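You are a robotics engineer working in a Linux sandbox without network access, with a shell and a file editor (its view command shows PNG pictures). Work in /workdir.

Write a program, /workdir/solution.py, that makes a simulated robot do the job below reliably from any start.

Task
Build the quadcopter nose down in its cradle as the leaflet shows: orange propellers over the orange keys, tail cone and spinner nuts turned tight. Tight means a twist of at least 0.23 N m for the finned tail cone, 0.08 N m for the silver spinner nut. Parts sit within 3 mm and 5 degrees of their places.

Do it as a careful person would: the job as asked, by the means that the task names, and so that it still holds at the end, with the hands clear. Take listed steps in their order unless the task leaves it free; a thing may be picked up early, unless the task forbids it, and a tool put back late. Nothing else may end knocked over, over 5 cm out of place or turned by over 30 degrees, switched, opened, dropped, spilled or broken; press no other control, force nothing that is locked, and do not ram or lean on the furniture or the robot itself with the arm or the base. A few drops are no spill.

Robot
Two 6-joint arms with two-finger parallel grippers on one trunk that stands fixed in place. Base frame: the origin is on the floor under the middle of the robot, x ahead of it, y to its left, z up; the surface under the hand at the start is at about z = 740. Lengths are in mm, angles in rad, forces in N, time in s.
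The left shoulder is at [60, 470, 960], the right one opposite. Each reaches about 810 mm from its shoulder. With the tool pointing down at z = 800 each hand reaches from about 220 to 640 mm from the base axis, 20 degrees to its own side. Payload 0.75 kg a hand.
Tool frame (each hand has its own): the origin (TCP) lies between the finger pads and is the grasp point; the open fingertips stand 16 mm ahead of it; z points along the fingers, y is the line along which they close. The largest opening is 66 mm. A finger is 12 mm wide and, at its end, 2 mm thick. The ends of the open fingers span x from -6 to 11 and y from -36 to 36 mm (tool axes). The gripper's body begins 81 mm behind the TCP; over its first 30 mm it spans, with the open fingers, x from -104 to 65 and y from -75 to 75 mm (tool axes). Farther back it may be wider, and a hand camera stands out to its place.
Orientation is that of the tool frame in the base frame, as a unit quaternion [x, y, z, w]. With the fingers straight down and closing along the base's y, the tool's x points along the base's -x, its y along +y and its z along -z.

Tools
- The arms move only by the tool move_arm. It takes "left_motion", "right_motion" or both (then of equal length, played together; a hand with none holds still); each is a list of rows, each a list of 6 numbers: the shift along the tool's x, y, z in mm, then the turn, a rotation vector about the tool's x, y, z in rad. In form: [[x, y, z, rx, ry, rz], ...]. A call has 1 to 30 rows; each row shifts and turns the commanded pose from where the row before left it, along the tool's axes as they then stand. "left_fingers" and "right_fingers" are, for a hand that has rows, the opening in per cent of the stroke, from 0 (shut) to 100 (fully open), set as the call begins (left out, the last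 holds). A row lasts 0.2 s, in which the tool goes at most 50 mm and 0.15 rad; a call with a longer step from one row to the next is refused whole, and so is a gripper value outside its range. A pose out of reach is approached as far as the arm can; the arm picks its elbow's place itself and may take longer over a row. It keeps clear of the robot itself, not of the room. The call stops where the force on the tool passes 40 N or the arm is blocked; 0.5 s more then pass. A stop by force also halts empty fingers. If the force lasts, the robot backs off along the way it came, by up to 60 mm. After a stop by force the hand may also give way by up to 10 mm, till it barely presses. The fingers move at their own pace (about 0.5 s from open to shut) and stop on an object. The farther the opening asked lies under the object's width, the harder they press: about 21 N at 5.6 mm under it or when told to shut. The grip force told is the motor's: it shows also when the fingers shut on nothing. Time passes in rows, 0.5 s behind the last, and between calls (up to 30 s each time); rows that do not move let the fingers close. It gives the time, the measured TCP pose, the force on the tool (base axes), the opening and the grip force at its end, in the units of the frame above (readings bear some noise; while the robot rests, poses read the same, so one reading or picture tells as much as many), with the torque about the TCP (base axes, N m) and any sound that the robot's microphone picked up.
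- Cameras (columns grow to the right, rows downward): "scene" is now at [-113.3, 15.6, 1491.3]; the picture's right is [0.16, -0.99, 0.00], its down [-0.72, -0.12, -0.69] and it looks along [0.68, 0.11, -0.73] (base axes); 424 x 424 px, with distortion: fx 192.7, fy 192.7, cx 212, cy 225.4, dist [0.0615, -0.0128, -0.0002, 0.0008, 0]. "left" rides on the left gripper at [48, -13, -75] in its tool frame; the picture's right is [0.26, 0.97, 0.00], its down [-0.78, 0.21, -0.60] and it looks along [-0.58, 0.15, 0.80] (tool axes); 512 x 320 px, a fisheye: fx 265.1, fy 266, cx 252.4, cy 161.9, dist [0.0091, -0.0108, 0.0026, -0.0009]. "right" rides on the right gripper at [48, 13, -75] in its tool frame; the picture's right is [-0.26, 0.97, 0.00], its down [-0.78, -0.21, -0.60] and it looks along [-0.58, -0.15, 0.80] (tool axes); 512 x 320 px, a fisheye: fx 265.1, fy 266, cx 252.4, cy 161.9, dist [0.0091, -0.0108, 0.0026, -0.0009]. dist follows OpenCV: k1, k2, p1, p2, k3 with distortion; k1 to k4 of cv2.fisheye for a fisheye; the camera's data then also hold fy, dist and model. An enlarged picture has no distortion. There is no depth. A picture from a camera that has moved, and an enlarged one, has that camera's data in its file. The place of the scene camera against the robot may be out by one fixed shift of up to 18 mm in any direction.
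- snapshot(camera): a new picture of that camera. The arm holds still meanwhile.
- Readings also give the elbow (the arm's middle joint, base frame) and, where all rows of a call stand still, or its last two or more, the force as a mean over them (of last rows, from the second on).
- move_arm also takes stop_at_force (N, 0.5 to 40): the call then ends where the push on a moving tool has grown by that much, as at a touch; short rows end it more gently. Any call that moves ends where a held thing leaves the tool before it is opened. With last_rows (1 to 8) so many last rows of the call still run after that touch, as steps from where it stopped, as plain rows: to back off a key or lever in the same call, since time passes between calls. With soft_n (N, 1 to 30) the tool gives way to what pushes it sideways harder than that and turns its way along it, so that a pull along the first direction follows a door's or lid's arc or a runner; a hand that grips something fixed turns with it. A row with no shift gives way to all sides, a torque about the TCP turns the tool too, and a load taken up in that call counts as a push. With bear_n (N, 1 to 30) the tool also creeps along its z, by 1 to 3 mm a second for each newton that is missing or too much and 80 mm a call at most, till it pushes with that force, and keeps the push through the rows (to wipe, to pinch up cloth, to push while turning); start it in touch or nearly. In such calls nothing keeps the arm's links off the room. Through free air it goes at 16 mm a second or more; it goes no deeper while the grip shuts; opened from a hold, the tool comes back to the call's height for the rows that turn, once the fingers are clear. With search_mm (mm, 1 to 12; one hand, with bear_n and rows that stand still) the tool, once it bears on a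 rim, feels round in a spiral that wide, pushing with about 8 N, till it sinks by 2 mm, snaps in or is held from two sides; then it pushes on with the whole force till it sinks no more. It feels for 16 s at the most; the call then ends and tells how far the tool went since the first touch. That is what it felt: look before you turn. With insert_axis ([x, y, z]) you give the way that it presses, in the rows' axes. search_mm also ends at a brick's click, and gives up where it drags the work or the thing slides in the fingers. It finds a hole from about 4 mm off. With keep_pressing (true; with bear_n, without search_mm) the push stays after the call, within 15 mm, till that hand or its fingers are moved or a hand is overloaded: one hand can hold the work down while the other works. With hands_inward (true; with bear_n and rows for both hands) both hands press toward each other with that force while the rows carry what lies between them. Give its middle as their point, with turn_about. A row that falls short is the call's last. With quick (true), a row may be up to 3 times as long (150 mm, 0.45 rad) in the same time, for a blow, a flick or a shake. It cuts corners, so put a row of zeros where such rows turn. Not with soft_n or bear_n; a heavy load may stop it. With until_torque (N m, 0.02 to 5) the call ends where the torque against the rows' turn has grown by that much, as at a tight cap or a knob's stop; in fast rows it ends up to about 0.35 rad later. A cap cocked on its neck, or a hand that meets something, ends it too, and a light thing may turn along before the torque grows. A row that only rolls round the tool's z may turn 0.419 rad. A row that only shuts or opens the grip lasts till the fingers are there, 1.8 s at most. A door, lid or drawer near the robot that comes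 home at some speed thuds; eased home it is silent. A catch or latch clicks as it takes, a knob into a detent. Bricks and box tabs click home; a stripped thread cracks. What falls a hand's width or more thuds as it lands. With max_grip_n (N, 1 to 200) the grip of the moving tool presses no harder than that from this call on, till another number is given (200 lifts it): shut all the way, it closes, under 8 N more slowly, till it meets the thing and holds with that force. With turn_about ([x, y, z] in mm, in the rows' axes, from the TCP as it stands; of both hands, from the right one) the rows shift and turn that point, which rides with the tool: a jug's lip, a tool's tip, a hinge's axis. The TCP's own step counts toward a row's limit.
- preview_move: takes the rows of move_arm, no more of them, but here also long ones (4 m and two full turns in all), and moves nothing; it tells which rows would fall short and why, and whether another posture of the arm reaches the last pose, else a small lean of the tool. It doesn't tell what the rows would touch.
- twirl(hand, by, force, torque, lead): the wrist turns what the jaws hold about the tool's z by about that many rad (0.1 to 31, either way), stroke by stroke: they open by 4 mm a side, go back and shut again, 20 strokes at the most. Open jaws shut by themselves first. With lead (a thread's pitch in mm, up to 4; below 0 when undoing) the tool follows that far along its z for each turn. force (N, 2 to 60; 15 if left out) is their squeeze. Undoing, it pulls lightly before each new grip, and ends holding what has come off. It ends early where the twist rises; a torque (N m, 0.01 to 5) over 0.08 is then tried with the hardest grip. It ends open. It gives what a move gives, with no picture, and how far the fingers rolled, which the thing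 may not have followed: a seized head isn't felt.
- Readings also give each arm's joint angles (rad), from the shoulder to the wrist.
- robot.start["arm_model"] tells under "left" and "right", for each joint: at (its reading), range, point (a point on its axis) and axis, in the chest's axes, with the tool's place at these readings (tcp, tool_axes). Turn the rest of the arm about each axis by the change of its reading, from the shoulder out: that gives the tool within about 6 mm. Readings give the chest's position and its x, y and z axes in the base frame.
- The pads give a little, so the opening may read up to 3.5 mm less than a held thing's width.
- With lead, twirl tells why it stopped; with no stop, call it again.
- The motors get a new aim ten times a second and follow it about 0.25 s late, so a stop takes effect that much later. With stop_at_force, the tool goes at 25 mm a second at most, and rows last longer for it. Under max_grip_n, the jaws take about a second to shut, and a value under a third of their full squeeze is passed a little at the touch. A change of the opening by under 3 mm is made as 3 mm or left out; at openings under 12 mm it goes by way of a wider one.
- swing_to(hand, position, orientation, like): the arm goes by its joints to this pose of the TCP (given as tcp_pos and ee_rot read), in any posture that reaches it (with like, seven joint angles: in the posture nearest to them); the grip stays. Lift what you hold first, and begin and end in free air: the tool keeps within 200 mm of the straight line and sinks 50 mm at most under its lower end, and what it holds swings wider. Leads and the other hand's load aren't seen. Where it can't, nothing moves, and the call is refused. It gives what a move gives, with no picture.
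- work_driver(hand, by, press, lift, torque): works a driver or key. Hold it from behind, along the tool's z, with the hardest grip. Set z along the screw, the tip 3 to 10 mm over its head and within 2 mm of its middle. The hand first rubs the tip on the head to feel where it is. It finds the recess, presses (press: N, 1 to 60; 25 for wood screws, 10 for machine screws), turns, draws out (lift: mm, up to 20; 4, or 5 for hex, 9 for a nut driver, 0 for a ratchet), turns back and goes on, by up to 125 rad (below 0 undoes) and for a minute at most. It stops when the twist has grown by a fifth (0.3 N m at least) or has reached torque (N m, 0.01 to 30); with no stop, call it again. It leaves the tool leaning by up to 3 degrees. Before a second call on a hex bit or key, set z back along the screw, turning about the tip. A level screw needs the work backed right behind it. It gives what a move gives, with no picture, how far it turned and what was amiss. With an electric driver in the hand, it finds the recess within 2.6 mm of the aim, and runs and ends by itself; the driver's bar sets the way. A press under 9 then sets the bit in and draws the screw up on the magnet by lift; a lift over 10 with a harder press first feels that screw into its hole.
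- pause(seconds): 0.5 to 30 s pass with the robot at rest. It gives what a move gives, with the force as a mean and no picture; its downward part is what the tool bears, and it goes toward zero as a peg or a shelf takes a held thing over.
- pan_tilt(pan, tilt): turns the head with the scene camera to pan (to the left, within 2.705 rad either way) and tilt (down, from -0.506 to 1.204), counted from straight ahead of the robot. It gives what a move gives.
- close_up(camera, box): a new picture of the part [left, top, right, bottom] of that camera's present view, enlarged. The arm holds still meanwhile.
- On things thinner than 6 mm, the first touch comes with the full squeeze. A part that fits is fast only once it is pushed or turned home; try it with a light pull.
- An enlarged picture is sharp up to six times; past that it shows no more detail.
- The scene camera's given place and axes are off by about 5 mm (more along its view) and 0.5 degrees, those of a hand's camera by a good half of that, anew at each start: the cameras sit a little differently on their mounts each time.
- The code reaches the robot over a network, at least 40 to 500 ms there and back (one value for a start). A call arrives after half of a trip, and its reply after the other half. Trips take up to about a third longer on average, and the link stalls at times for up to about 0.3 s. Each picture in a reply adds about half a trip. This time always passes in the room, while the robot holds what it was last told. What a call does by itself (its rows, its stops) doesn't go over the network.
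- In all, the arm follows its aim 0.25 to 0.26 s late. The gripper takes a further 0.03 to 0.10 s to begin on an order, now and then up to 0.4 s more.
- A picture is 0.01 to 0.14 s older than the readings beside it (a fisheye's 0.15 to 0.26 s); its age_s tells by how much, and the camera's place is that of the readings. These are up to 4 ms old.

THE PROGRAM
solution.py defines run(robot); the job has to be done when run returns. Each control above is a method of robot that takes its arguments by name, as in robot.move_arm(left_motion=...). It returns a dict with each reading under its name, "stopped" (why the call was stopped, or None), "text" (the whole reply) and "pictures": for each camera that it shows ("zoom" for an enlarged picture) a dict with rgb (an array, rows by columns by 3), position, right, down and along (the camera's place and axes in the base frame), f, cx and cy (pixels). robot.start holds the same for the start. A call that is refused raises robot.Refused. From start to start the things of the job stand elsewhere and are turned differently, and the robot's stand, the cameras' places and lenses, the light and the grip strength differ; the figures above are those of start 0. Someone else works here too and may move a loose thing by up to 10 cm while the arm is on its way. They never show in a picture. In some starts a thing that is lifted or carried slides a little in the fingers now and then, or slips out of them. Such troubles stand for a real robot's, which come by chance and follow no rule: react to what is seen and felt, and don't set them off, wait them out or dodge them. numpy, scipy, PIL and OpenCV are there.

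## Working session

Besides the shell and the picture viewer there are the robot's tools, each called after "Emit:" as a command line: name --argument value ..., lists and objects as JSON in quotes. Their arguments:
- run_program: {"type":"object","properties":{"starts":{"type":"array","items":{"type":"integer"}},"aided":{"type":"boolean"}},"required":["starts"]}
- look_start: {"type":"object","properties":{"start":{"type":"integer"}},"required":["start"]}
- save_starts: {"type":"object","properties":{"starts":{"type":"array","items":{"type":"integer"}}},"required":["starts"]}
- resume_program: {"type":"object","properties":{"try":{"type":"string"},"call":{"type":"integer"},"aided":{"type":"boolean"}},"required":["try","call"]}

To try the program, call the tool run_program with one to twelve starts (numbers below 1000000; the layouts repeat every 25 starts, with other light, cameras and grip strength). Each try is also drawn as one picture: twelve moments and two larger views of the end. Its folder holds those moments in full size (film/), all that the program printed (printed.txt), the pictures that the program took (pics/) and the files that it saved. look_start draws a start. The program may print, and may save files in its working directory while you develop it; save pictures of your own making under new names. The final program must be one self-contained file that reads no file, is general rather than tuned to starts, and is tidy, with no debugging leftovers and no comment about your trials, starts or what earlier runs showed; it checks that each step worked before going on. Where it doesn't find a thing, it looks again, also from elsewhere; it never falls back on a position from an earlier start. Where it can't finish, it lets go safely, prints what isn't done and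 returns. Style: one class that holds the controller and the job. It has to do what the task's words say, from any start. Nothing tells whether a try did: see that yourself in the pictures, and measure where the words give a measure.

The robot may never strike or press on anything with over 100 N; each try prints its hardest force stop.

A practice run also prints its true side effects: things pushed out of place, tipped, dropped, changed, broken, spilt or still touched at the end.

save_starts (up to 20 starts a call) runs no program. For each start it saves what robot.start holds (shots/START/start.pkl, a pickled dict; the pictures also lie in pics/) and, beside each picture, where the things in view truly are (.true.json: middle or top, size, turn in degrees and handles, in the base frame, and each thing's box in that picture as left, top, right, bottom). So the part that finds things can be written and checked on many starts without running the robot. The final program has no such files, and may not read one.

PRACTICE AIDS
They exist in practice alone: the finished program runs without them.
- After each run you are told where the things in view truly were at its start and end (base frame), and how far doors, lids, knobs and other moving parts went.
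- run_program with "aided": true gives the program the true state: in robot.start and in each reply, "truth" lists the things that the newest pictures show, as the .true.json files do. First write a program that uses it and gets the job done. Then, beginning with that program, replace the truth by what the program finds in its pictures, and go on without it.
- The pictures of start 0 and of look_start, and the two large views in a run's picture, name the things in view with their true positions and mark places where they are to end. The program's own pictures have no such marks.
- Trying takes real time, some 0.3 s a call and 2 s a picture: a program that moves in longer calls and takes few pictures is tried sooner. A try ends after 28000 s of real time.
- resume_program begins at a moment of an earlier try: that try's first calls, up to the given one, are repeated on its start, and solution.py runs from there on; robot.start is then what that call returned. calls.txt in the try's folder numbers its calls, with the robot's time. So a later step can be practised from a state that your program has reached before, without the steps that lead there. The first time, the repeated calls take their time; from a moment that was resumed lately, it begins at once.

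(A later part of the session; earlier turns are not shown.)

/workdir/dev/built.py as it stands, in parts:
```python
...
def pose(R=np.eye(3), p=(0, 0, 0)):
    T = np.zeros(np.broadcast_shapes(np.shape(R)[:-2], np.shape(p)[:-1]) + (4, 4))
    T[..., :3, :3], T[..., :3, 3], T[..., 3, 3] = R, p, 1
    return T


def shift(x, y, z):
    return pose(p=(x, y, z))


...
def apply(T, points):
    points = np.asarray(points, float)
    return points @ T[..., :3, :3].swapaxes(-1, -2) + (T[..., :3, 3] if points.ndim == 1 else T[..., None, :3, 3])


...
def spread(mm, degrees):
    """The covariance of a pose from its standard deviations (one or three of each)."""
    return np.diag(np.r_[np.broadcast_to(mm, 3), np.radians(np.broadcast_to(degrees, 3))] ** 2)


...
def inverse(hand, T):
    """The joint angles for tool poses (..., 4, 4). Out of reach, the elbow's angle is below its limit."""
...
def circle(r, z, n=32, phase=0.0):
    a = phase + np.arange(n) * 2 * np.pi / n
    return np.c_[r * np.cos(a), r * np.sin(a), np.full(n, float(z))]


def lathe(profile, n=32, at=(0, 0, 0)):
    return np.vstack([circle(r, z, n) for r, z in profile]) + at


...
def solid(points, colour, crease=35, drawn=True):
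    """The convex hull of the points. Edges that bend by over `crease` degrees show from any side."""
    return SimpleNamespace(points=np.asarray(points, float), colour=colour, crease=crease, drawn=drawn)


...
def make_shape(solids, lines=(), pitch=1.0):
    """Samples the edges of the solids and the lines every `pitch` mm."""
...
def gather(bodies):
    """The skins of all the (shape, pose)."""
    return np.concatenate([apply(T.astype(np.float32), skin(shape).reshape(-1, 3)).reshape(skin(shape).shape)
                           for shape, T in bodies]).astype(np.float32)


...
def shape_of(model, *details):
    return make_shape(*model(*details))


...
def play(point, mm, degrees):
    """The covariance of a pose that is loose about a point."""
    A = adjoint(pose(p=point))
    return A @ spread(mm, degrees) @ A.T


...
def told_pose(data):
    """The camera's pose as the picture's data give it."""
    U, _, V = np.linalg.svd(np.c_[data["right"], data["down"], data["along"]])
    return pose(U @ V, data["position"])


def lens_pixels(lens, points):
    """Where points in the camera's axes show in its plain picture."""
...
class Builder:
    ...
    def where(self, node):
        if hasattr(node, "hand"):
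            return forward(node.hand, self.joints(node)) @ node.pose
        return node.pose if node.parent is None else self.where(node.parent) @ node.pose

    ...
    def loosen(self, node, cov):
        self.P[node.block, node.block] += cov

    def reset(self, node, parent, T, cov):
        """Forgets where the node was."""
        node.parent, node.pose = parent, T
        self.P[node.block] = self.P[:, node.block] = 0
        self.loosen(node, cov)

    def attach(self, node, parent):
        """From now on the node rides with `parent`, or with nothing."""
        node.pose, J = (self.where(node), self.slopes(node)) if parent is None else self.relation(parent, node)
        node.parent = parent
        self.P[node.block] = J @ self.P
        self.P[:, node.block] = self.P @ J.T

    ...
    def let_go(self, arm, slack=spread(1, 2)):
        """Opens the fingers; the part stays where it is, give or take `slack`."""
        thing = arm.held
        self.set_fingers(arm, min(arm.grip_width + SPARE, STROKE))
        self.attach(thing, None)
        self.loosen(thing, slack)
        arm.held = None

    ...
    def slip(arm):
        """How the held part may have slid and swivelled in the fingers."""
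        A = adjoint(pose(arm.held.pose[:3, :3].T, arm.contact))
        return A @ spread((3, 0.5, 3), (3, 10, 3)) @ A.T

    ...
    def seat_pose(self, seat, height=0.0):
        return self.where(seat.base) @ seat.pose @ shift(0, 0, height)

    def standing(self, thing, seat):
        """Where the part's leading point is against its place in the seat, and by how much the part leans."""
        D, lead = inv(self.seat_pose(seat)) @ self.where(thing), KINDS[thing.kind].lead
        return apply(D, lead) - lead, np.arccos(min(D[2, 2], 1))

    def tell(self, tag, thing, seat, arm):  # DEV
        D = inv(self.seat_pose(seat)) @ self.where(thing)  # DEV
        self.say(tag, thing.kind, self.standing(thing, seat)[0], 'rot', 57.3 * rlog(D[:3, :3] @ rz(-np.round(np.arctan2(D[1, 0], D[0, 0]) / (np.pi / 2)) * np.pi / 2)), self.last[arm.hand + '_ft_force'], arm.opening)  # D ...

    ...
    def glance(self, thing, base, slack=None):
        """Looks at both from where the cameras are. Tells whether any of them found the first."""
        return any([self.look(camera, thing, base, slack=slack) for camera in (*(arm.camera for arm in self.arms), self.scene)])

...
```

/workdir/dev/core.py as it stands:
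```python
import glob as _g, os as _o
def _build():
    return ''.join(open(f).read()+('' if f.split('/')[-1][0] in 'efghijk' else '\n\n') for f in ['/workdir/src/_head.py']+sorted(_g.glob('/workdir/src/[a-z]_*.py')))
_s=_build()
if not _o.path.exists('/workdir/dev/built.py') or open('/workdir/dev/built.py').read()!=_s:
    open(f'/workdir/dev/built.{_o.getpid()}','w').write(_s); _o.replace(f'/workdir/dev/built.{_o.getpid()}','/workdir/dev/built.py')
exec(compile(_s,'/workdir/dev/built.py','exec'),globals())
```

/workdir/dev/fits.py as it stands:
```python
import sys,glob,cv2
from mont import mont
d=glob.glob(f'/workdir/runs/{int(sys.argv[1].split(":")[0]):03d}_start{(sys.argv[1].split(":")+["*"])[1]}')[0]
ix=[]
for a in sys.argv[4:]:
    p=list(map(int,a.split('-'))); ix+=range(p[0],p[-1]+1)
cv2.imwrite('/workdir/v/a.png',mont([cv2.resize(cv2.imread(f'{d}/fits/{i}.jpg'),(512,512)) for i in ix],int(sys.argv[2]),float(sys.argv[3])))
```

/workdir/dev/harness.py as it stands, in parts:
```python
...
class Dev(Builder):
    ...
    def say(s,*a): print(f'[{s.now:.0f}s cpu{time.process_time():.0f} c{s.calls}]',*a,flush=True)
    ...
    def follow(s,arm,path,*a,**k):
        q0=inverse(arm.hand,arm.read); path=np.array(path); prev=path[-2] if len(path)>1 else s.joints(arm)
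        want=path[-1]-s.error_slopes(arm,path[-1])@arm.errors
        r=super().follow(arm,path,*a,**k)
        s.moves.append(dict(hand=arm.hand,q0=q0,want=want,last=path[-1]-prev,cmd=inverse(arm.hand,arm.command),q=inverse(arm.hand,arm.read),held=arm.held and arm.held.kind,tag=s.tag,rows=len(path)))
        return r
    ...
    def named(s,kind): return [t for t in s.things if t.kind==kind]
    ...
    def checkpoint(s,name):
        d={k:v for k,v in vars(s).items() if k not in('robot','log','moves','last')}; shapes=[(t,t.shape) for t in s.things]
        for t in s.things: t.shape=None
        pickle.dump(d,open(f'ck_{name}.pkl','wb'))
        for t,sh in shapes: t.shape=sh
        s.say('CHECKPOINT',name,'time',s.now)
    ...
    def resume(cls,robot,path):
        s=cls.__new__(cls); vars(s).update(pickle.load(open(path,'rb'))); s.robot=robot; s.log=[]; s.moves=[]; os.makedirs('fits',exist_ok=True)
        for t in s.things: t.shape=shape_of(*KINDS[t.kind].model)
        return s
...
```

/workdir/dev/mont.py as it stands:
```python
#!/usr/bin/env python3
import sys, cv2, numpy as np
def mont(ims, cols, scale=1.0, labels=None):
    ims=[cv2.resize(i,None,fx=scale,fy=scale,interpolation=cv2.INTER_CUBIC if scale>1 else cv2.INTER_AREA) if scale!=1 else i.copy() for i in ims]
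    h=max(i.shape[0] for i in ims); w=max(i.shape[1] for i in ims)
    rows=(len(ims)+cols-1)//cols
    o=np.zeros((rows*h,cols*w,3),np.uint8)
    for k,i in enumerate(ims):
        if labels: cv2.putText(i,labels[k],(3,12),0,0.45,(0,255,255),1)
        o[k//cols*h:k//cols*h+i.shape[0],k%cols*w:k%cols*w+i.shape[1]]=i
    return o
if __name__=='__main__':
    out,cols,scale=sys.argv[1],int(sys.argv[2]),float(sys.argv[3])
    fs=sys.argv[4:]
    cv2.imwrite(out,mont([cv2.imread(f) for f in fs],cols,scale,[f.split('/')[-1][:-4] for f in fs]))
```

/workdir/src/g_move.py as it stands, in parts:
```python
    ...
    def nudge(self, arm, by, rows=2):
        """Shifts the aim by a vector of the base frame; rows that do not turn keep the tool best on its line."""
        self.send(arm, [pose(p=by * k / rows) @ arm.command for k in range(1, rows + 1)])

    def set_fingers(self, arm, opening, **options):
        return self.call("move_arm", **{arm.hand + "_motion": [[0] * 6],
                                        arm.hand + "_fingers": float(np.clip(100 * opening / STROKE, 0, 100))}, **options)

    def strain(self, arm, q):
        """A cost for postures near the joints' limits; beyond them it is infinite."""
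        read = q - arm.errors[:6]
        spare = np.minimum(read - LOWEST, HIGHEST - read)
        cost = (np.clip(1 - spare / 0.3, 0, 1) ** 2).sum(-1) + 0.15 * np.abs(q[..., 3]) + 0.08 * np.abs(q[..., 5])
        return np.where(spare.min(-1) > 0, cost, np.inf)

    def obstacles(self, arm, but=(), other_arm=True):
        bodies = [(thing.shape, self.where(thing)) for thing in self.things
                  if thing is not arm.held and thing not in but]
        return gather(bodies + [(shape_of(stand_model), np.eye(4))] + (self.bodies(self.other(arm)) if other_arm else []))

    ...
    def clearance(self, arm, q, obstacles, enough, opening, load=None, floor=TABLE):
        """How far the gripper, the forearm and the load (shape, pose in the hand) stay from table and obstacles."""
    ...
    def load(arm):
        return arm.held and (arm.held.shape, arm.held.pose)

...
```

```bash
cd /workdir; cut -c1-150 runs/024_start0/printed.txt | head -30; cd dev; python3 fits.py 24 6 0.62 $(ls /workdir/runs/024_start0/fits | sed 's/.jpg//' | sort -n | tail -12)
```

```text
[488s cpu1 c372]    land nut [ 0.34 -0.71 12.35] rot [0.12 0.05 0.14] [6.1, -5.9, 1.6] 13.9
[491s cpu1 c374]    land nut [0.13 0.43 9.54] rot [0.12 0.03 0.04] [3.5, -3.9, 1.3] 13.9
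[492s cpu1 c375]    lower 0.0 nut [0.36 0.68 6.51] rot [ 0.2  -0.1   0.11] [4.0, -3.5, 1.2] 14.3
[493s cpu1 c376]    lower 2.2 nut [ 0.17 -0.29  5.76] rot [-0.02 -0.04  0.13] [2.5, -3.0, 2.0] 13.9
[494s cpu1 c377]    lower 4.6 nut [ 0.04 -0.76  5.3 ] rot [-0.24  0.    0.06] [2.8, -3.0, 3.6] 13.9
[495s cpu1 c378]    lower 6.4 nut [-0.16 -1.27  4.58] rot [-0.63  0.35  0.08] [2.2, -3.0, 4.7] 13.9
[496s cpu1 c379]    lower 8.3 nut [-0.51 -1.75  4.13] rot [-0.85  0.4   0.01] [3.1, -4.1, 6.6] 13.9
[496s cpu2 c385] PECK nut [0.13 0.18 5.7 ] rot [-0.99  0.59 -0.47] [3.1, -4.1, 6.6] 13.9
      TRUTH [441.0, 42.0, 960.0] 66.0 2
[506s cpu3 c402]    land nut [ 0.63  1.14 11.51] rot [-0.07 -0.14  0.2 ] [-0.5, -0.3, -1.2] 13.9
[509s cpu3 c405]    land nut [ 0.36  0.4  11.75] rot [ 0.18 -0.   -0.15] [0.3, 0.2, 1.0] 13.9
[510s cpu3 c406]    lower 0.0 nut [0.64 0.54 6.23] rot [ 0.31 -0.03  0.06] [2.0, -1.9, 1.6] 13.9
[511s cpu3 c407]    lower 1.6 nut [-0.25 -0.29  4.79] rot [ 0.    0.17 -0.01] [2.2, -2.3, 4.0] 13.9
[512s cpu3 c408]    lower 3.5 nut [-0.87 -1.19  3.86] rot [-0.3   0.36  0.01] [3.4, -3.7, 6.3] 13.9
[513s cpu3 c409]    lower 5.5 nut [-1.05 -1.33  3.58] rot [-0.41  0.4   0.1 ] [4.2, -3.1, 7.8] 13.9
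[514s cpu3 c410]    lower 6.9 nut [-1.62 -1.46  3.12] rot [-0.6   0.55  0.02] [3.4, -4.0, 7.6] 13.9
[514s cpu4 c416] PECK nut [0.01 0.09 5.72] rot [-0.99  1.21  0.2 ] [3.4, -4.0, 7.6] 13.9
      TRUTH [437.0, 42.0, 959.0] 65.0 2
[523s cpu5 c432]    land nut [ 2.55 -0.19 14.83] rot [-0.03 -0.13  0.04] [5.4, -3.9, 0.8] 13.9
[525s cpu5 c434]    land nut [ 1.42 -0.24 13.71] rot [ 0.07 -0.25  0.19] [5.8, -3.2, 0.3] 14.3
[528s cpu5 c436]    land nut [ 0.55 -0.37  9.6 ] rot [ 0.11 -0.13  0.33] [2.8, -1.8, 0.2] 13.9
[529s cpu5 c437]    lower 0.3 nut [ 0.41 -0.36  6.91] rot [-0.01 -0.03 -0.  ] [6.3, -3.9, 1.5] 13.9
[530s cpu5 c438]    lower 0.1 nut [ 0.36 -0.45  3.71] rot [ 0.01 -0.02  0.15] [5.7, -3.1, 2.6] 13.9
[531s cpu5 c439]    lower 2.3 nut [ 0.19 -0.59  3.43] rot [-0.1   0.01  0.15] [5.4, -3.9, 2.3] 13.9
[532s cpu5 c440]    lower 4.2 nut [-0.35 -0.79  3.29] rot [-0.43  0.09  0.18] [6.1, -3.8, 4.1] 13.9
[532s cpu5 c441]    lower 5.5 nut [-0.49 -0.98  2.98] rot [-0.41  0.19  0.17] [4.9, -3.1, 3.3] 13.9
[533s cpu5 c442]    lower 6.0 nut [-0.41 -1.86  2.03] rot [-0.65  0.14  0.19] [5.3, -3.4, 5.2] 13.9
[533s cpu6 c448] PECK nut [-1.88 -0.63  2.26] rot [-0.01  0.08 -1.  ] [5.3, -3.4, 5.2] 13.9
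      TRUTH [435.0, 43.0, 961.0] 63.0 1
[543s cpu7 c464]    land nut [-1.35 -1.82 20.07] rot [-0.86  0.21 -0.12] [0.7, -1.4, 0.6] 14.3
```

View /workdir/v/a.png

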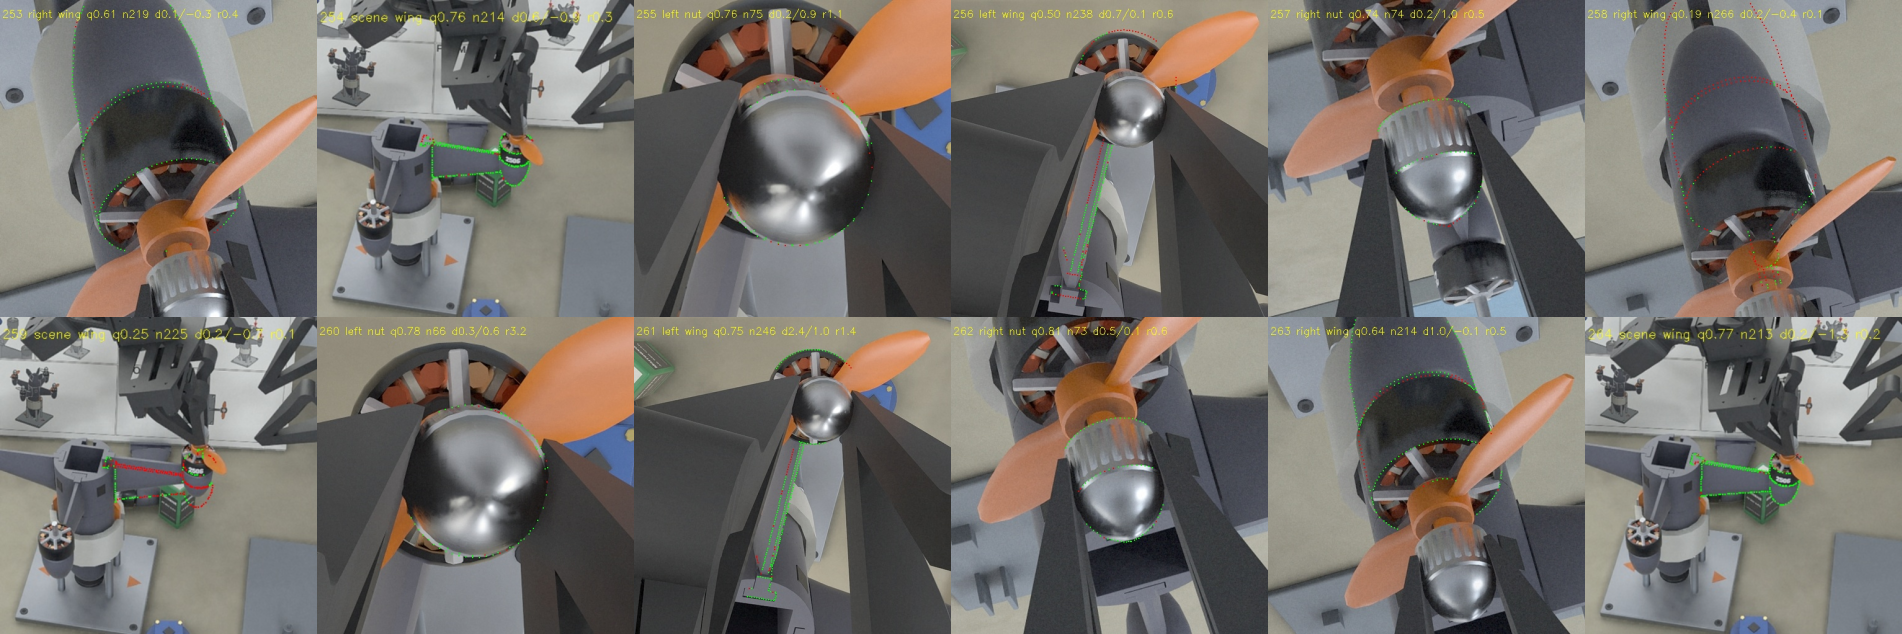

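```bash
cd /workdir
cat > /workdir/solution.py <<'E'
import sys; sys.path.insert(0,'/workdir/dev')
from harness import *
@guarded
def run(robot,box):
    b=Dev.resume(robot,'/workdir/runs/024_start0/ck_nut_in.pkl'); box.append(b); L,R=b.arms; b.verbose=0; b.keep=1
    n=L.held; part=KINDS['nut']; seat=b.seat; wing=seat.base; fu=b.named('fuselage')[0]; b.attach(wing,fu)
    def truth():
        r=robot.close_up(camera='right',box=[100,0,420,320]); b.calls+=1
        print('      TRUTH',[(t['name'][:6],t['centre'],t['yaw'],t['tilt']) for t in r['truth'] if t['centre'][2]>935])
    def shaken(): b.loosen(fu,play((0,0,-85),.2,(.8,.8,.7))); b.loosen(wing,KINDS['wing'].play)
    b.nudge(L,7*Z,3); shaken(); b.glance(n,wing,b.slip(L)); b.tell('eased',n,seat,L)
    G=inv(n.pose); H=np.radians(np.arange(-180,181,5))
    q=inverse('left',b.seat_pose(seat,5)@pose(rz(H))@G); ok=np.isfinite(b.strain(L,q))
    ok[ok]=b.clearance(L,q[ok],b.obstacles(L,[t for t in b.things if 'prop' in t.kind]),6,24)>=5
    lo=hi=36
    while lo>0 and ok[lo-1]: lo-=1
    while hi<72 and ok[hi+1]: hi+=1
    print('arc',np.degrees(H[[lo,hi]]))
    def sweep(a0,a1,h,wait=0,**k):
        A=np.linspace(a0,a1,2+int(abs(a1-a0)/.12))
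        A=np.r_[[a0]*wait,A[1:]]
        path=inverse('left',b.seat_pose(seat,h)@pose(rz(A))@G@inv(L.pose))
        return b.follow(L,path,**k)
    h=5.6; a=0
    for k in range(7):
        r=sweep(a,H[lo],h-2,wait=3 if k else 0,opening=0,free=False); b.say('turned',np.degrees(H[lo]-a).round(),gap(b.seat_pose(seat,h)@pose(rz(H[lo]))@G,b.where(L))*[1,1,1,57,57,57],r['left_ft_force'],r['left_wrist_torque'],L.opening); truth()
        if k==0: b.let_go(L); 
        else: b.set_fingers(L,26)
        b.reset(n,wing,seat.pose@shift(0,0,h),spread((.3,.3,1.5),(2,2,.1))); shaken(); b.glance(wing,n); b.glance(n,wing)
        b.tell('  open',n,seat,L); h=b.standing(n,seat)[0][2]
        sweep(H[lo],H[hi],h); a=H[hi]; b.say('  back',gap(b.seat_pose(seat,h)@pose(rz(a))@G,b.where(L))*[1,1,1,57,57,57]); truth()
        if k==0: b.checkpoint('nut_started')
E
```

```text
(no output)
```

Emit:
resume_program --try "024_start0" --call 517 --aided true

```text
start 0: the program ran to its end; ended at 661 s after 126 calls; force stops 0; side effects: none; picture: runs/025_start0/film.png
truly, at the start (base frame, mm): keyed fuselage middle [483.0, -61.0, 832.0], turned -90.0 degrees; green slim pack middle [548.0, 71.0, 770.0], turned 57.0 degrees; round controller middle [372.0, 56.0, 753.0], turned -172.0 degrees; motor wing middle [306.0, 296.0, 775.0], turned -82.0 degrees; orange propeller middle [353.0, -62.0, 761.0], turned -70.0 degrees; motor wing middle [594.0, 470.0, 777.0], turned 45.0 degrees; white propeller middle [354.0, -169.0, 761.0], turned -70.0 degrees; motor wing middle [513.0, 271.0, 775.0], turned -178.0 degrees; orange propeller middle [403.0, -62.0, 761.0], turned -70.0 degrees; motor wing middle [542.0, 173.0, 775.0], turned 101.0 degrees; white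 propeller middle [404.0, -169.0, 761.0], turned -70.0 degrees; finned tail cone middle [676.0, -133.0, 775.0], turned -110.0 degrees; silver spinner nut middle [599.0, -335.0, 749.0], turned -121.0 degrees; silver spinner nut middle [319.0, 125.0, 749.0], turned -112.0 degrees; silver spinner nut middle [400.0, -314.0, 749.0], turned 31.0 degrees; silver spinner nut middle [413.0, -254.0, 755.0], turned -63.0 degrees
truly, at the end (base frame, mm): keyed fuselage middle [440.0, 150.0, 838.0], turned 89.0 degrees; green slim pack middle [548.0, 70.0, 770.0], turned 56.0 degrees; round controller middle [372.0, 56.0, 753.0], turned -172.0 degrees; motor wing middle [369.0, 150.0, 913.0], turned 179.0 degrees; orange propeller middle [353.0, -62.0, 761.0], turned -70.0 degrees; motor wing middle [437.0, 79.0, 914.0], turned -91.0 degrees; white propeller middle [354.0, -169.0, 761.0], turned -70.0 degrees; motor wing middle [440.0, 218.0, 915.0], turned 89.0 degrees; orange propeller middle [436.0, 43.0, 943.0], turned -135.0 degrees; motor wing middle [596.0, 120.0, 752.0], turned -167.0 degrees; white propeller middle [404.0, -168.0, 761.0], turned -70.0 degrees; finned tail cone middle [676.0, -133.0, 775.0], turned -110.0 degrees; silver spinner nut middle [436.0, 43.0, 959.0], turned -46.0 degrees; silver spinner nut middle [413.0, -254.0, 755.0], turned -63.0 degrees; craft parts holder middle [384.0, -136.0, 752.0], turned -90.0 degrees; leaflet middle [750.0, 170.0, 873.0], turned -84.0 degrees

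[603s cpu4 c557]   back [ 1.34  4.78 -0.01 -0.12  0.17 -0.08]
      TRUTH [('orange', [436.0, 43.0, 943.0], -137.0, 2), ('silver', [436.0, 43.0, 960.0], -51.0, 2)]
[607s cpu4 c559] turned -70.0 [3.01 0.78 0.04 0.26 0.56 0.01] [-5.6, 3.9, -1.1] [0.04, -0.01, 0.04] 15.0
      TRUTH [('orange', [436.0, 44.0, 945.0], -135.0, 1), ('silver', [436.0, 44.0, 962.0], -128.0, 1)]
[608s cpu5 c573]   open nut [0.15 0.05 5.5 ] rot [ 0.38 -1.01  0.  ] [4.4, -3.2, 0.1] 26.2
[614s cpu5 c574]   back [ 0.73  2.92 -0.36 -0.21 -0.16 -0.06]
      TRUTH [('orange', [437.0, 43.0, 943.0], -134.0, 2), ('silver', [436.0, 43.0, 960.0], -127.0, 2)]
[618s cpu5 c576] turned -70.0 [ 2.98  1.23 -0.24  0.2   0.33  0.13] [-5.3, 4.7, 0.6] [0.05, -0.03, 0.09] 14.3
      TRUTH [('orange', [435.0, 44.0, 944.0], -136.0, 2), ('silver', [435.0, 43.0, 961.0], 162.0, 2)]
[620s cpu7 c590]   open nut [0.08 0.06 5.27] rot [ 0.47 -0.9   0.01] [5.2, -3.2, 1.1] 26.2
[626s cpu7 c591]   back [-1.04  1.42  0.12 -0.04  0.22  0.04]
      TRUTH [('orange', [436.0, 43.0, 943.0], -135.0, 2), ('silver', [436.0, 43.0, 960.0], 163.0, 2)]
[629s cpu7 c593] turned -70.0 [ 1.19  1.29  0.3  -0.07  0.13 -0.21] [-4.8, 4.2, -1.0] [0.0, -0.03, 0.07] 15.0
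      TRUTH [('orange', [434.0, 43.0, 944.0], -137.0, 2), ('silver', [434.0, 43.0, 961.0], 91.0, 2)]
[631s cpu8 c607]   open nut [0.09 0.01 5.02] rot [ 0.5  -0.85  0.  ] [4.4, -3.9, 0.8] 25.8
[637s cpu8 c608]   back [-1.22  0.53  0.81 -0.07 -0.2  -0.1 ]
      TRUTH [('orange', [436.0, 43.0, 943.0], -135.0, 2), ('silver', [436.0, 43.0, 960.0], 92.0, 2)]
[641s cpu8 c610] turned -70.0 [ 0.88  0.65 -0.17  0.11  0.31 -0.24] [-4.8, 4.8, -2.0] [-0.06, 0.01, 0.04] 14.3
      TRUTH [('orange', [435.0, 43.0, 945.0], -136.0, 1), ('silver', [435.0, 43.0, 961.0], 25.0, 1)]
[643s cpu9 c624]   open nut [ 0.03 -0.01  4.93] rot [ 0.48 -0.93  0.01] [4.1, -3.1, 0.8] 26.2
[649s cpu9 c625]   back [-0.25  1.45 -1.25  0.11  0.21  0.07]
      TRUTH [('orange', [436.0, 43.0, 943.0], -135.0, 2), ('silver', [436.0, 43.0, 960.0], 27.0, 2)]
[653s cpu9 c627] turned -70.0 [ 1.8   1.59 -0.66  0.25  0.42 -0.2 ] [-5.6, 3.6, -1.3] [-0.09, 0.01, 0.08] 15.0
      TRUTH [('orange', [434.0, 43.0, 944.0], -136.0, 2), ('silver', [434.0, 43.0, 960.0], -46.0, 2)]
[654s cpu10 c641]   open nut [0.02 0.   4.78] rot [ 0.37 -1.15 -0.  ] [-0.6, 1.4, 0.0] 25.8
[660s cpu10 c642]   back [-0.71  0.23  0.7  -0.15  0.09  0.23]
      TRUTH [('orange', [436.0, 43.0, 943.0], -135.0, 2), ('silver', [436.0, 43.0, 959.0], -46.0, 2)]
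```

```bash
cd /workdir; cut -c1-190 runs/025_start0/printed.txt | head -60
```

```text
[580s cpu1 c524] eased nut [0.09 0.08 5.83] rot [ 0.94 -0.82 -0.61] [2.6, -3.1, 3.0] 14.3
arc [-40.  30.]
[584s cpu2 c525] turned -40.0 [ 0.54  0.59 -1.55  0.12  0.4  -0.27] [-5.3, 5.3, -1.0] [0.04, -0.11, 0.06] 14.3
      TRUTH [('orange', [433.0, 43.0, 944.0], -138.0, 1), ('silver', [432.0, 43.0, 962.0], 26.0, 1)]
[586s cpu3 c539]   open nut [0.12 0.04 5.73] rot [ 0.24 -0.94  0.01] [3.6, -3.8, 0.9] 26.2
[592s cpu3 c540]   back [ 1.27  4.64 -2.   -0.3   0.44  0.45]
      TRUTH [('orange', [437.0, 43.0, 943.0], -135.0, 2), ('silver', [436.0, 42.0, 960.0], 28.0, 2)]
[592s cpu3 c541] CHECKPOINT nut_started time 592.2
[596s cpu3 c542] turned -70.0 [ 2.05  0.09 -1.47  0.13  0.37 -0.27] [-4.3, 2.7, -0.6] [0.0, -0.03, 0.05] 15.0
      TRUTH [('orange', [438.0, 44.0, 947.0], -134.0, 2), ('silver', [438.0, 43.0, 964.0], -50.0, 2)]
[597s cpu4 c556]   open nut [0.12 0.07 5.67] rot [ 0.51 -1.05  0.01] [-2.1, 1.2, -0.4] 25.8
[603s cpu4 c557]   back [ 1.34  4.78 -0.01 -0.12  0.17 -0.08]
      TRUTH [('orange', [436.0, 43.0, 943.0], -137.0, 2), ('silver', [436.0, 43.0, 960.0], -51.0, 2)]
[607s cpu4 c559] turned -70.0 [3.01 0.78 0.04 0.26 0.56 0.01] [-5.6, 3.9, -1.1] [0.04, -0.01, 0.04] 15.0
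      TRUTH [('orange', [436.0, 44.0, 945.0], -135.0, 1), ('silver', [436.0, 44.0, 962.0], -128.0, 1)]
[608s cpu5 c573]   open nut [0.15 0.05 5.5 ] rot [ 0.38 -1.01  0.  ] [4.4, -3.2, 0.1] 26.2
[614s cpu5 c574]   back [ 0.73  2.92 -0.36 -0.21 -0.16 -0.06]
      TRUTH [('orange', [437.0, 43.0, 943.0], -134.0, 2), ('silver', [436.0, 43.0, 960.0], -127.0, 2)]
[618s cpu5 c576] turned -70.0 [ 2.98  1.23 -0.24  0.2   0.33  0.13] [-5.3, 4.7, 0.6] [0.05, -0.03, 0.09] 14.3
      TRUTH [('orange', [435.0, 44.0, 944.0], -136.0, 2), ('silver', [435.0, 43.0, 961.0], 162.0, 2)]
[620s cpu7 c590]   open nut [0.08 0.06 5.27] rot [ 0.47 -0.9   0.01] [5.2, -3.2, 1.1] 26.2
[626s cpu7 c591]   back [-1.04  1.42  0.12 -0.04  0.22  0.04]
      TRUTH [('orange', [436.0, 43.0, 943.0], -135.0, 2), ('silver', [436.0, 43.0, 960.0], 163.0, 2)]
[629s cpu7 c593] turned -70.0 [ 1.19  1.29  0.3  -0.07  0.13 -0.21] [-4.8, 4.2, -1.0] [0.0, -0.03, 0.07] 15.0
      TRUTH [('orange', [434.0, 43.0, 944.0], -137.0, 2), ('silver', [434.0, 43.0, 961.0], 91.0, 2)]
[631s cpu8 c607]   open nut [0.09 0.01 5.02] rot [ 0.5  -0.85  0.  ] [4.4, -3.9, 0.8] 25.8
[637s cpu8 c608]   back [-1.22  0.53  0.81 -0.07 -0.2  -0.1 ]
      TRUTH [('orange', [436.0, 43.0, 943.0], -135.0, 2), ('silver', [436.0, 43.0, 960.0], 92.0, 2)]
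[641s cpu8 c610] turned -70.0 [ 0.88  0.65 -0.17  0.11  0.31 -0.24] [-4.8, 4.8, -2.0] [-0.06, 0.01, 0.04] 14.3
      TRUTH [('orange', [435.0, 43.0, 945.0], -136.0, 1), ('silver', [435.0, 43.0, 961.0], 25.0, 1)]
[643s cpu9 c624]   open nut [ 0.03 -0.01  4.93] rot [ 0.48 -0.93  0.01] [4.1, -3.1, 0.8] 26.2
[649s cpu9 c625]   back [-0.25  1.45 -1.25  0.11  0.21  0.07]
      TRUTH [('orange', [436.0, 43.0, 943.0], -135.0, 2), ('silver', [436.0, 43.0, 960.0], 27.0, 2)]
[653s cpu9 c627] turned -70.0 [ 1.8   1.59 -0.66  0.25  0.42 -0.2 ] [-5.6, 3.6, -1.3] [-0.09, 0.01, 0.08] 15.0
      TRUTH [('orange', [434.0, 43.0, 944.0], -136.0, 2), ('silver', [434.0, 43.0, 960.0], -46.0, 2)]
[654s cpu10 c641]   open nut [0.02 0.   4.78] rot [ 0.37 -1.15 -0.  ] [-0.6, 1.4, 0.0] 25.8
[660s cpu10 c642]   back [-0.71  0.23  0.7  -0.15  0.09  0.23]
      TRUTH [('orange', [436.0, 43.0, 943.0], -135.0, 2), ('silver', [436.0, 43.0, 959.0], -46.0, 2)]
```

```bash
cd /workdir/dev; export OPENBLAS_NUM_THREADS=1; python3 - <<'E'
import pickle
s=pickle.load(open('/workdir/shots/0/start.pkl','rb'))
for j in s['arm_model']['left']['joints'] if 'joints' in s['arm_model']['left'] else s['arm_model']['left']: print(j)
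E
cat > t13.py <<'E'
from harness import *
CR=[(486,-114),(507,-9),(533,163),(504,104),(540,0)]
b=Dev.resume(None,'/workdir/runs/010_start0/ck_cal.pkl')
for a in b.arms: a.errors[:]=0
H=np.radians(np.arange(0,360,2.5)); N=len(H)
def longest(ok,q):
    best=(0,0)
    for s in np.flatnonzero(ok):
        n=0
        while n<len(ok)-1 and ok[(s+n+1)%N] and np.abs(q[(s+n)%N]-q[(s+n+1)%N]).max()<0.3: n+=1
        best=max(best,(n*2.5,s*2.5))
    return best
disc=make_shape([solid(lathe([(38,0),(38,6)]),None)])
for c in CR:
  for fin in (0,.4,.8,1.2):
    F=pose(rz(np.pi/2),(*c,924.3)); bodies=[(shape_of(fuselage_model),F),(shape_of(cone_model),F@pose(rz(fin)))]
    Ws=[F@pose(rz(k*np.pi/2))@shift(105.1,0,0) for k in range(4)]; k=3
    bodies+=[(shape_of(wing_model),W) for j,W in enumerate(Ws) if j!=k]+[(disc,W@shift(0,0,17.8)) for j,W in enumerate(Ws) if j!=k]
    ob=gather(bodies+[(shape_of(nut_model),W@shift(0,0,24)) for j,W in enumerate(Ws) if j!=k]+[(shape_of(stand_model),np.eye(4))])
    res={}
    for tilt in range(40,95,5):
        for arm in b.arms:
          for s in (1,-1):
            G=pose(ry(np.pi+s*np.radians(tilt)),(0,0,8))@shift(-PAD_X,0,3-FINGERTIP)
            T=Ws[k]@shift(0,0,24)@pose(rz(H))@G; q=inverse(arm.hand,T); ok=np.isfinite(b.strain(arm,q))
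            if ok.any(): ok[ok]=b.clearance(arm,q[ok],ob,6,24,floor=0)>=5
            res[tilt]=max(res.get(tilt,0),longest(ok,q)[0])
    print(c,fin,*[f'{t}:{r:.0f}' for t,r in res.items()])
E
time python3 t13.py
```

```text
at
range
point
axis
slides
tcp
tool_axes
(486, -114) 0 40:48 45:50 50:32 55:30 60:30 65:28 70:30 75:20 80:2 85:2 90:0
(486, -114) 0.4 40:52 45:52 50:38 55:38 60:30 65:28 70:30 75:20 80:2 85:2 90:0
(486, -114) 0.8 40:35 45:38 50:40 55:40 60:30 65:28 70:30 75:20 80:2 85:2 90:0
(486, -114) 1.2 40:38 45:40 50:42 55:38 60:30 65:28 70:30 75:20 80:2 85:2 90:0
(507, -9) 0 40:0 45:15 50:5 55:8 60:10 65:10 70:12 75:5 80:0 85:0 90:0
(507, -9) 0.4 40:0 45:18 50:10 55:15 60:10 65:10 70:12 75:5 80:0 85:0 90:0
(507, -9) 0.8 40:0 45:5 50:12 55:18 60:10 65:10 70:12 75:5 80:0 85:0 90:0
(507, -9) 1.2 40:0 45:5 50:15 55:15 60:10 65:10 70:12 75:5 80:0 85:0 90:0
(533, 163) 0 40:35 45:38 50:20 55:20 60:20 65:18 70:20 75:10 80:0 85:0 90:0
(533, 163) 0.4 40:25 45:28 50:30 55:28 60:20 65:18 70:20 75:10 80:0 85:0 90:0
(533, 163) 0.8 40:22 45:25 50:28 55:30 60:20 65:18 70:20 75:10 80:0 85:0 90:0
(533, 163) 1.2 40:45 45:40 50:25 55:25 60:20 65:18 70:20 75:10 80:0 85:0 90:0
(504, 104) 0 40:38 45:40 50:25 55:25 60:22 65:22 70:22 75:15 80:0 85:0 90:0
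(504, 104) 0.4 40:28 45:30 50:35 55:32 60:22 65:22 70:22 75:15 80:0 85:0 90:0
(504, 104) 0.8 40:25 45:30 50:32 55:35 60:22 65:22 70:22 75:15 80:0 85:0 90:0
(504, 104) 1.2 40:40 45:42 50:30 55:30 60:22 65:22 70:22 75:15 80:0 85:0 90:0
(540, 0) 0 40:0 45:0 50:0 55:0 60:0 65:0 70:0 75:0 80:0 85:0 90:0
(540, 0) 0.4 40:0 45:0 50:0 55:0 60:0 65:0 70:0 75:0 80:0 85:0 90:0
(540, 0) 0.8 40:0 45:0 50:0 55:0 60:0 65:0 70:0 75:0 80:0 85:0 90:0
(540, 0) 1.2 40:0 45:0 50:0 55:0 60:0 65:0 70:0 75:0 80:0 85:0 90:0
real	0m2.453s
user	0m2.328s
sys	0m0.072s
```

Emit:
save_starts --starts '[12,13,14,15,16,17,18,19,20,21,22,23,24]'

```text
shots/12: start.pkl, pics/000_scene.true.json, pics/000_right.true.json, pics/000_left.true.json
shots/13: start.pkl, pics/000_scene.true.json, pics/000_right.true.json, pics/000_left.true.json
shots/14: start.pkl, pics/000_scene.true.json, pics/000_right.true.json, pics/000_left.true.json
shots/15: start.pkl, pics/000_scene.true.json, pics/000_right.true.json, pics/000_left.true.json
shots/16: start.pkl, pics/000_scene.true.json, pics/000_right.true.json, pics/000_left.true.json
shots/17: start.pkl, pics/000_scene.true.json, pics/000_right.true.json, pics/000_left.true.json
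shots/18: start.pkl, pics/000_scene.true.json, pics/000_right.true.json, pics/000_left.true.json
shots/19: start.pkl, pics/000_scene.true.json, pics/000_right.true.json, pics/000_left.true.json
shots/20: start.pkl, pics/000_scene.true.json, pics/000_right.true.json, pics/000_left.true.json
shots/21: start.pkl, pics/000_scene.true.json, pics/000_right.true.json, pics/000_left.true.json
shots/22: start.pkl, pics/000_scene.true.json, pics/000_right.true.json, pics/000_left.true.json
shots/23: start.pkl, pics/000_scene.true.json, pics/000_right.true.json, pics/000_left.true.json
shots/24: start.pkl, pics/000_scene.true.json, pics/000_right.true.json, pics/000_left.true.json
```

```bash
cd /workdir; python3 - <<'E'
import pickle,json,glob
s=pickle.load(open('/workdir/shots/0/start.pkl','rb')); print(s['arm_model']['left']['range'])
for i in range(25):
    T={}
    for f in glob.glob(f'shots/{i}/pics/*.true.json'):
        for t in json.load(open(f))['things']: T[(t['name'],tuple(t['centre']))]=t
    print(i,len(T),[(t['name'],t['centre'][:2],t['yaw']) for t in T.values() if any(k in t['name'] for k in ('cradle','stand','leaflet','holder'))])
E
```

```text
[[-3.05433, 3.05433], [-1.81514, 1.22173], [0.0, 0.0], [0.03491, 3.10669], [-3.05433, 3.05433], [-1.8326, 2.19911], [-3.05433, 3.05433]]
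0 16 []
1 16 [('wing holder', [421.0, 231.0], -95.0)]
2 16 [('craft parts holder', [400.0, -215.0], -92.0)]
3 16 [('craft parts holder', [466.0, -274.0], -89.0)]
4 16 []
5 16 []
6 16 [('craft parts holder', [510.0, -150.0], -90.0), ('wing holder', [482.0, 351.0], -92.0)]
7 16 []
8 16 []
9 16 [('craft parts holder', [459.0, -180.0], -88.0)]
10 16 [('craft parts holder', [410.0, -50.0], -90.0), ('wing holder', [438.0, 586.0], -71.0)]
11 16 [('craft parts holder', [494.0, -180.0], -90.0)]
12 16 []
13 16 [('craft parts holder', [510.0, -250.0], -90.0)]
14 16 [('craft parts holder', [500.0, -266.0], -86.0)]
15 16 []
16 16 [('craft parts holder', [425.0, -180.0], -94.0)]
17 16 []
18 16 []
19 16 [('craft parts holder', [423.0, -222.0], -89.0)]
20 16 []
21 16 []
22 16 []
23 16 []
24 16 []
```

```bash
cd /workdir/dev; export OPENBLAS_NUM_THREADS=1; python3 - <<'E'
from harness import *
from mont import mont
ims=[]
for i in range(12,25):
    s=pickle.load(open(f'/workdir/shots/{i}/start.pkl','rb')); p=s['pictures']['scene']; C=told_pose(p)
    xs,ys=np.meshgrid(np.linspace(700,300,320),np.linspace(350,-250,480),indexing='ij')
    px=lens_pixels(p,apply(inv(C),np.c_[xs.ravel(),ys.ravel(),np.full(xs.size,850.)])).reshape(*xs.shape,2).astype(np.float32)-.5
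    im=cv2.remap(p['rgb'],px,None,cv2.INTER_CUBIC); im=(255*(im[...,::-1]/255.)**.7).astype(np.uint8).copy()
    for x in (400,500,600):
        for y in range(-200,301,100): cv2.circle(im,(int((350-y)*.8),int((700-x)*.8)),3 if (x,y)==(500,0) else 1,(0,0,255),-1)
    ims.append(im)
cv2.imwrite('/workdir/v/a.png',mont(ims,4,1,[str(i) for i in range(12,25)]))
E
```

```text
(no output)
```

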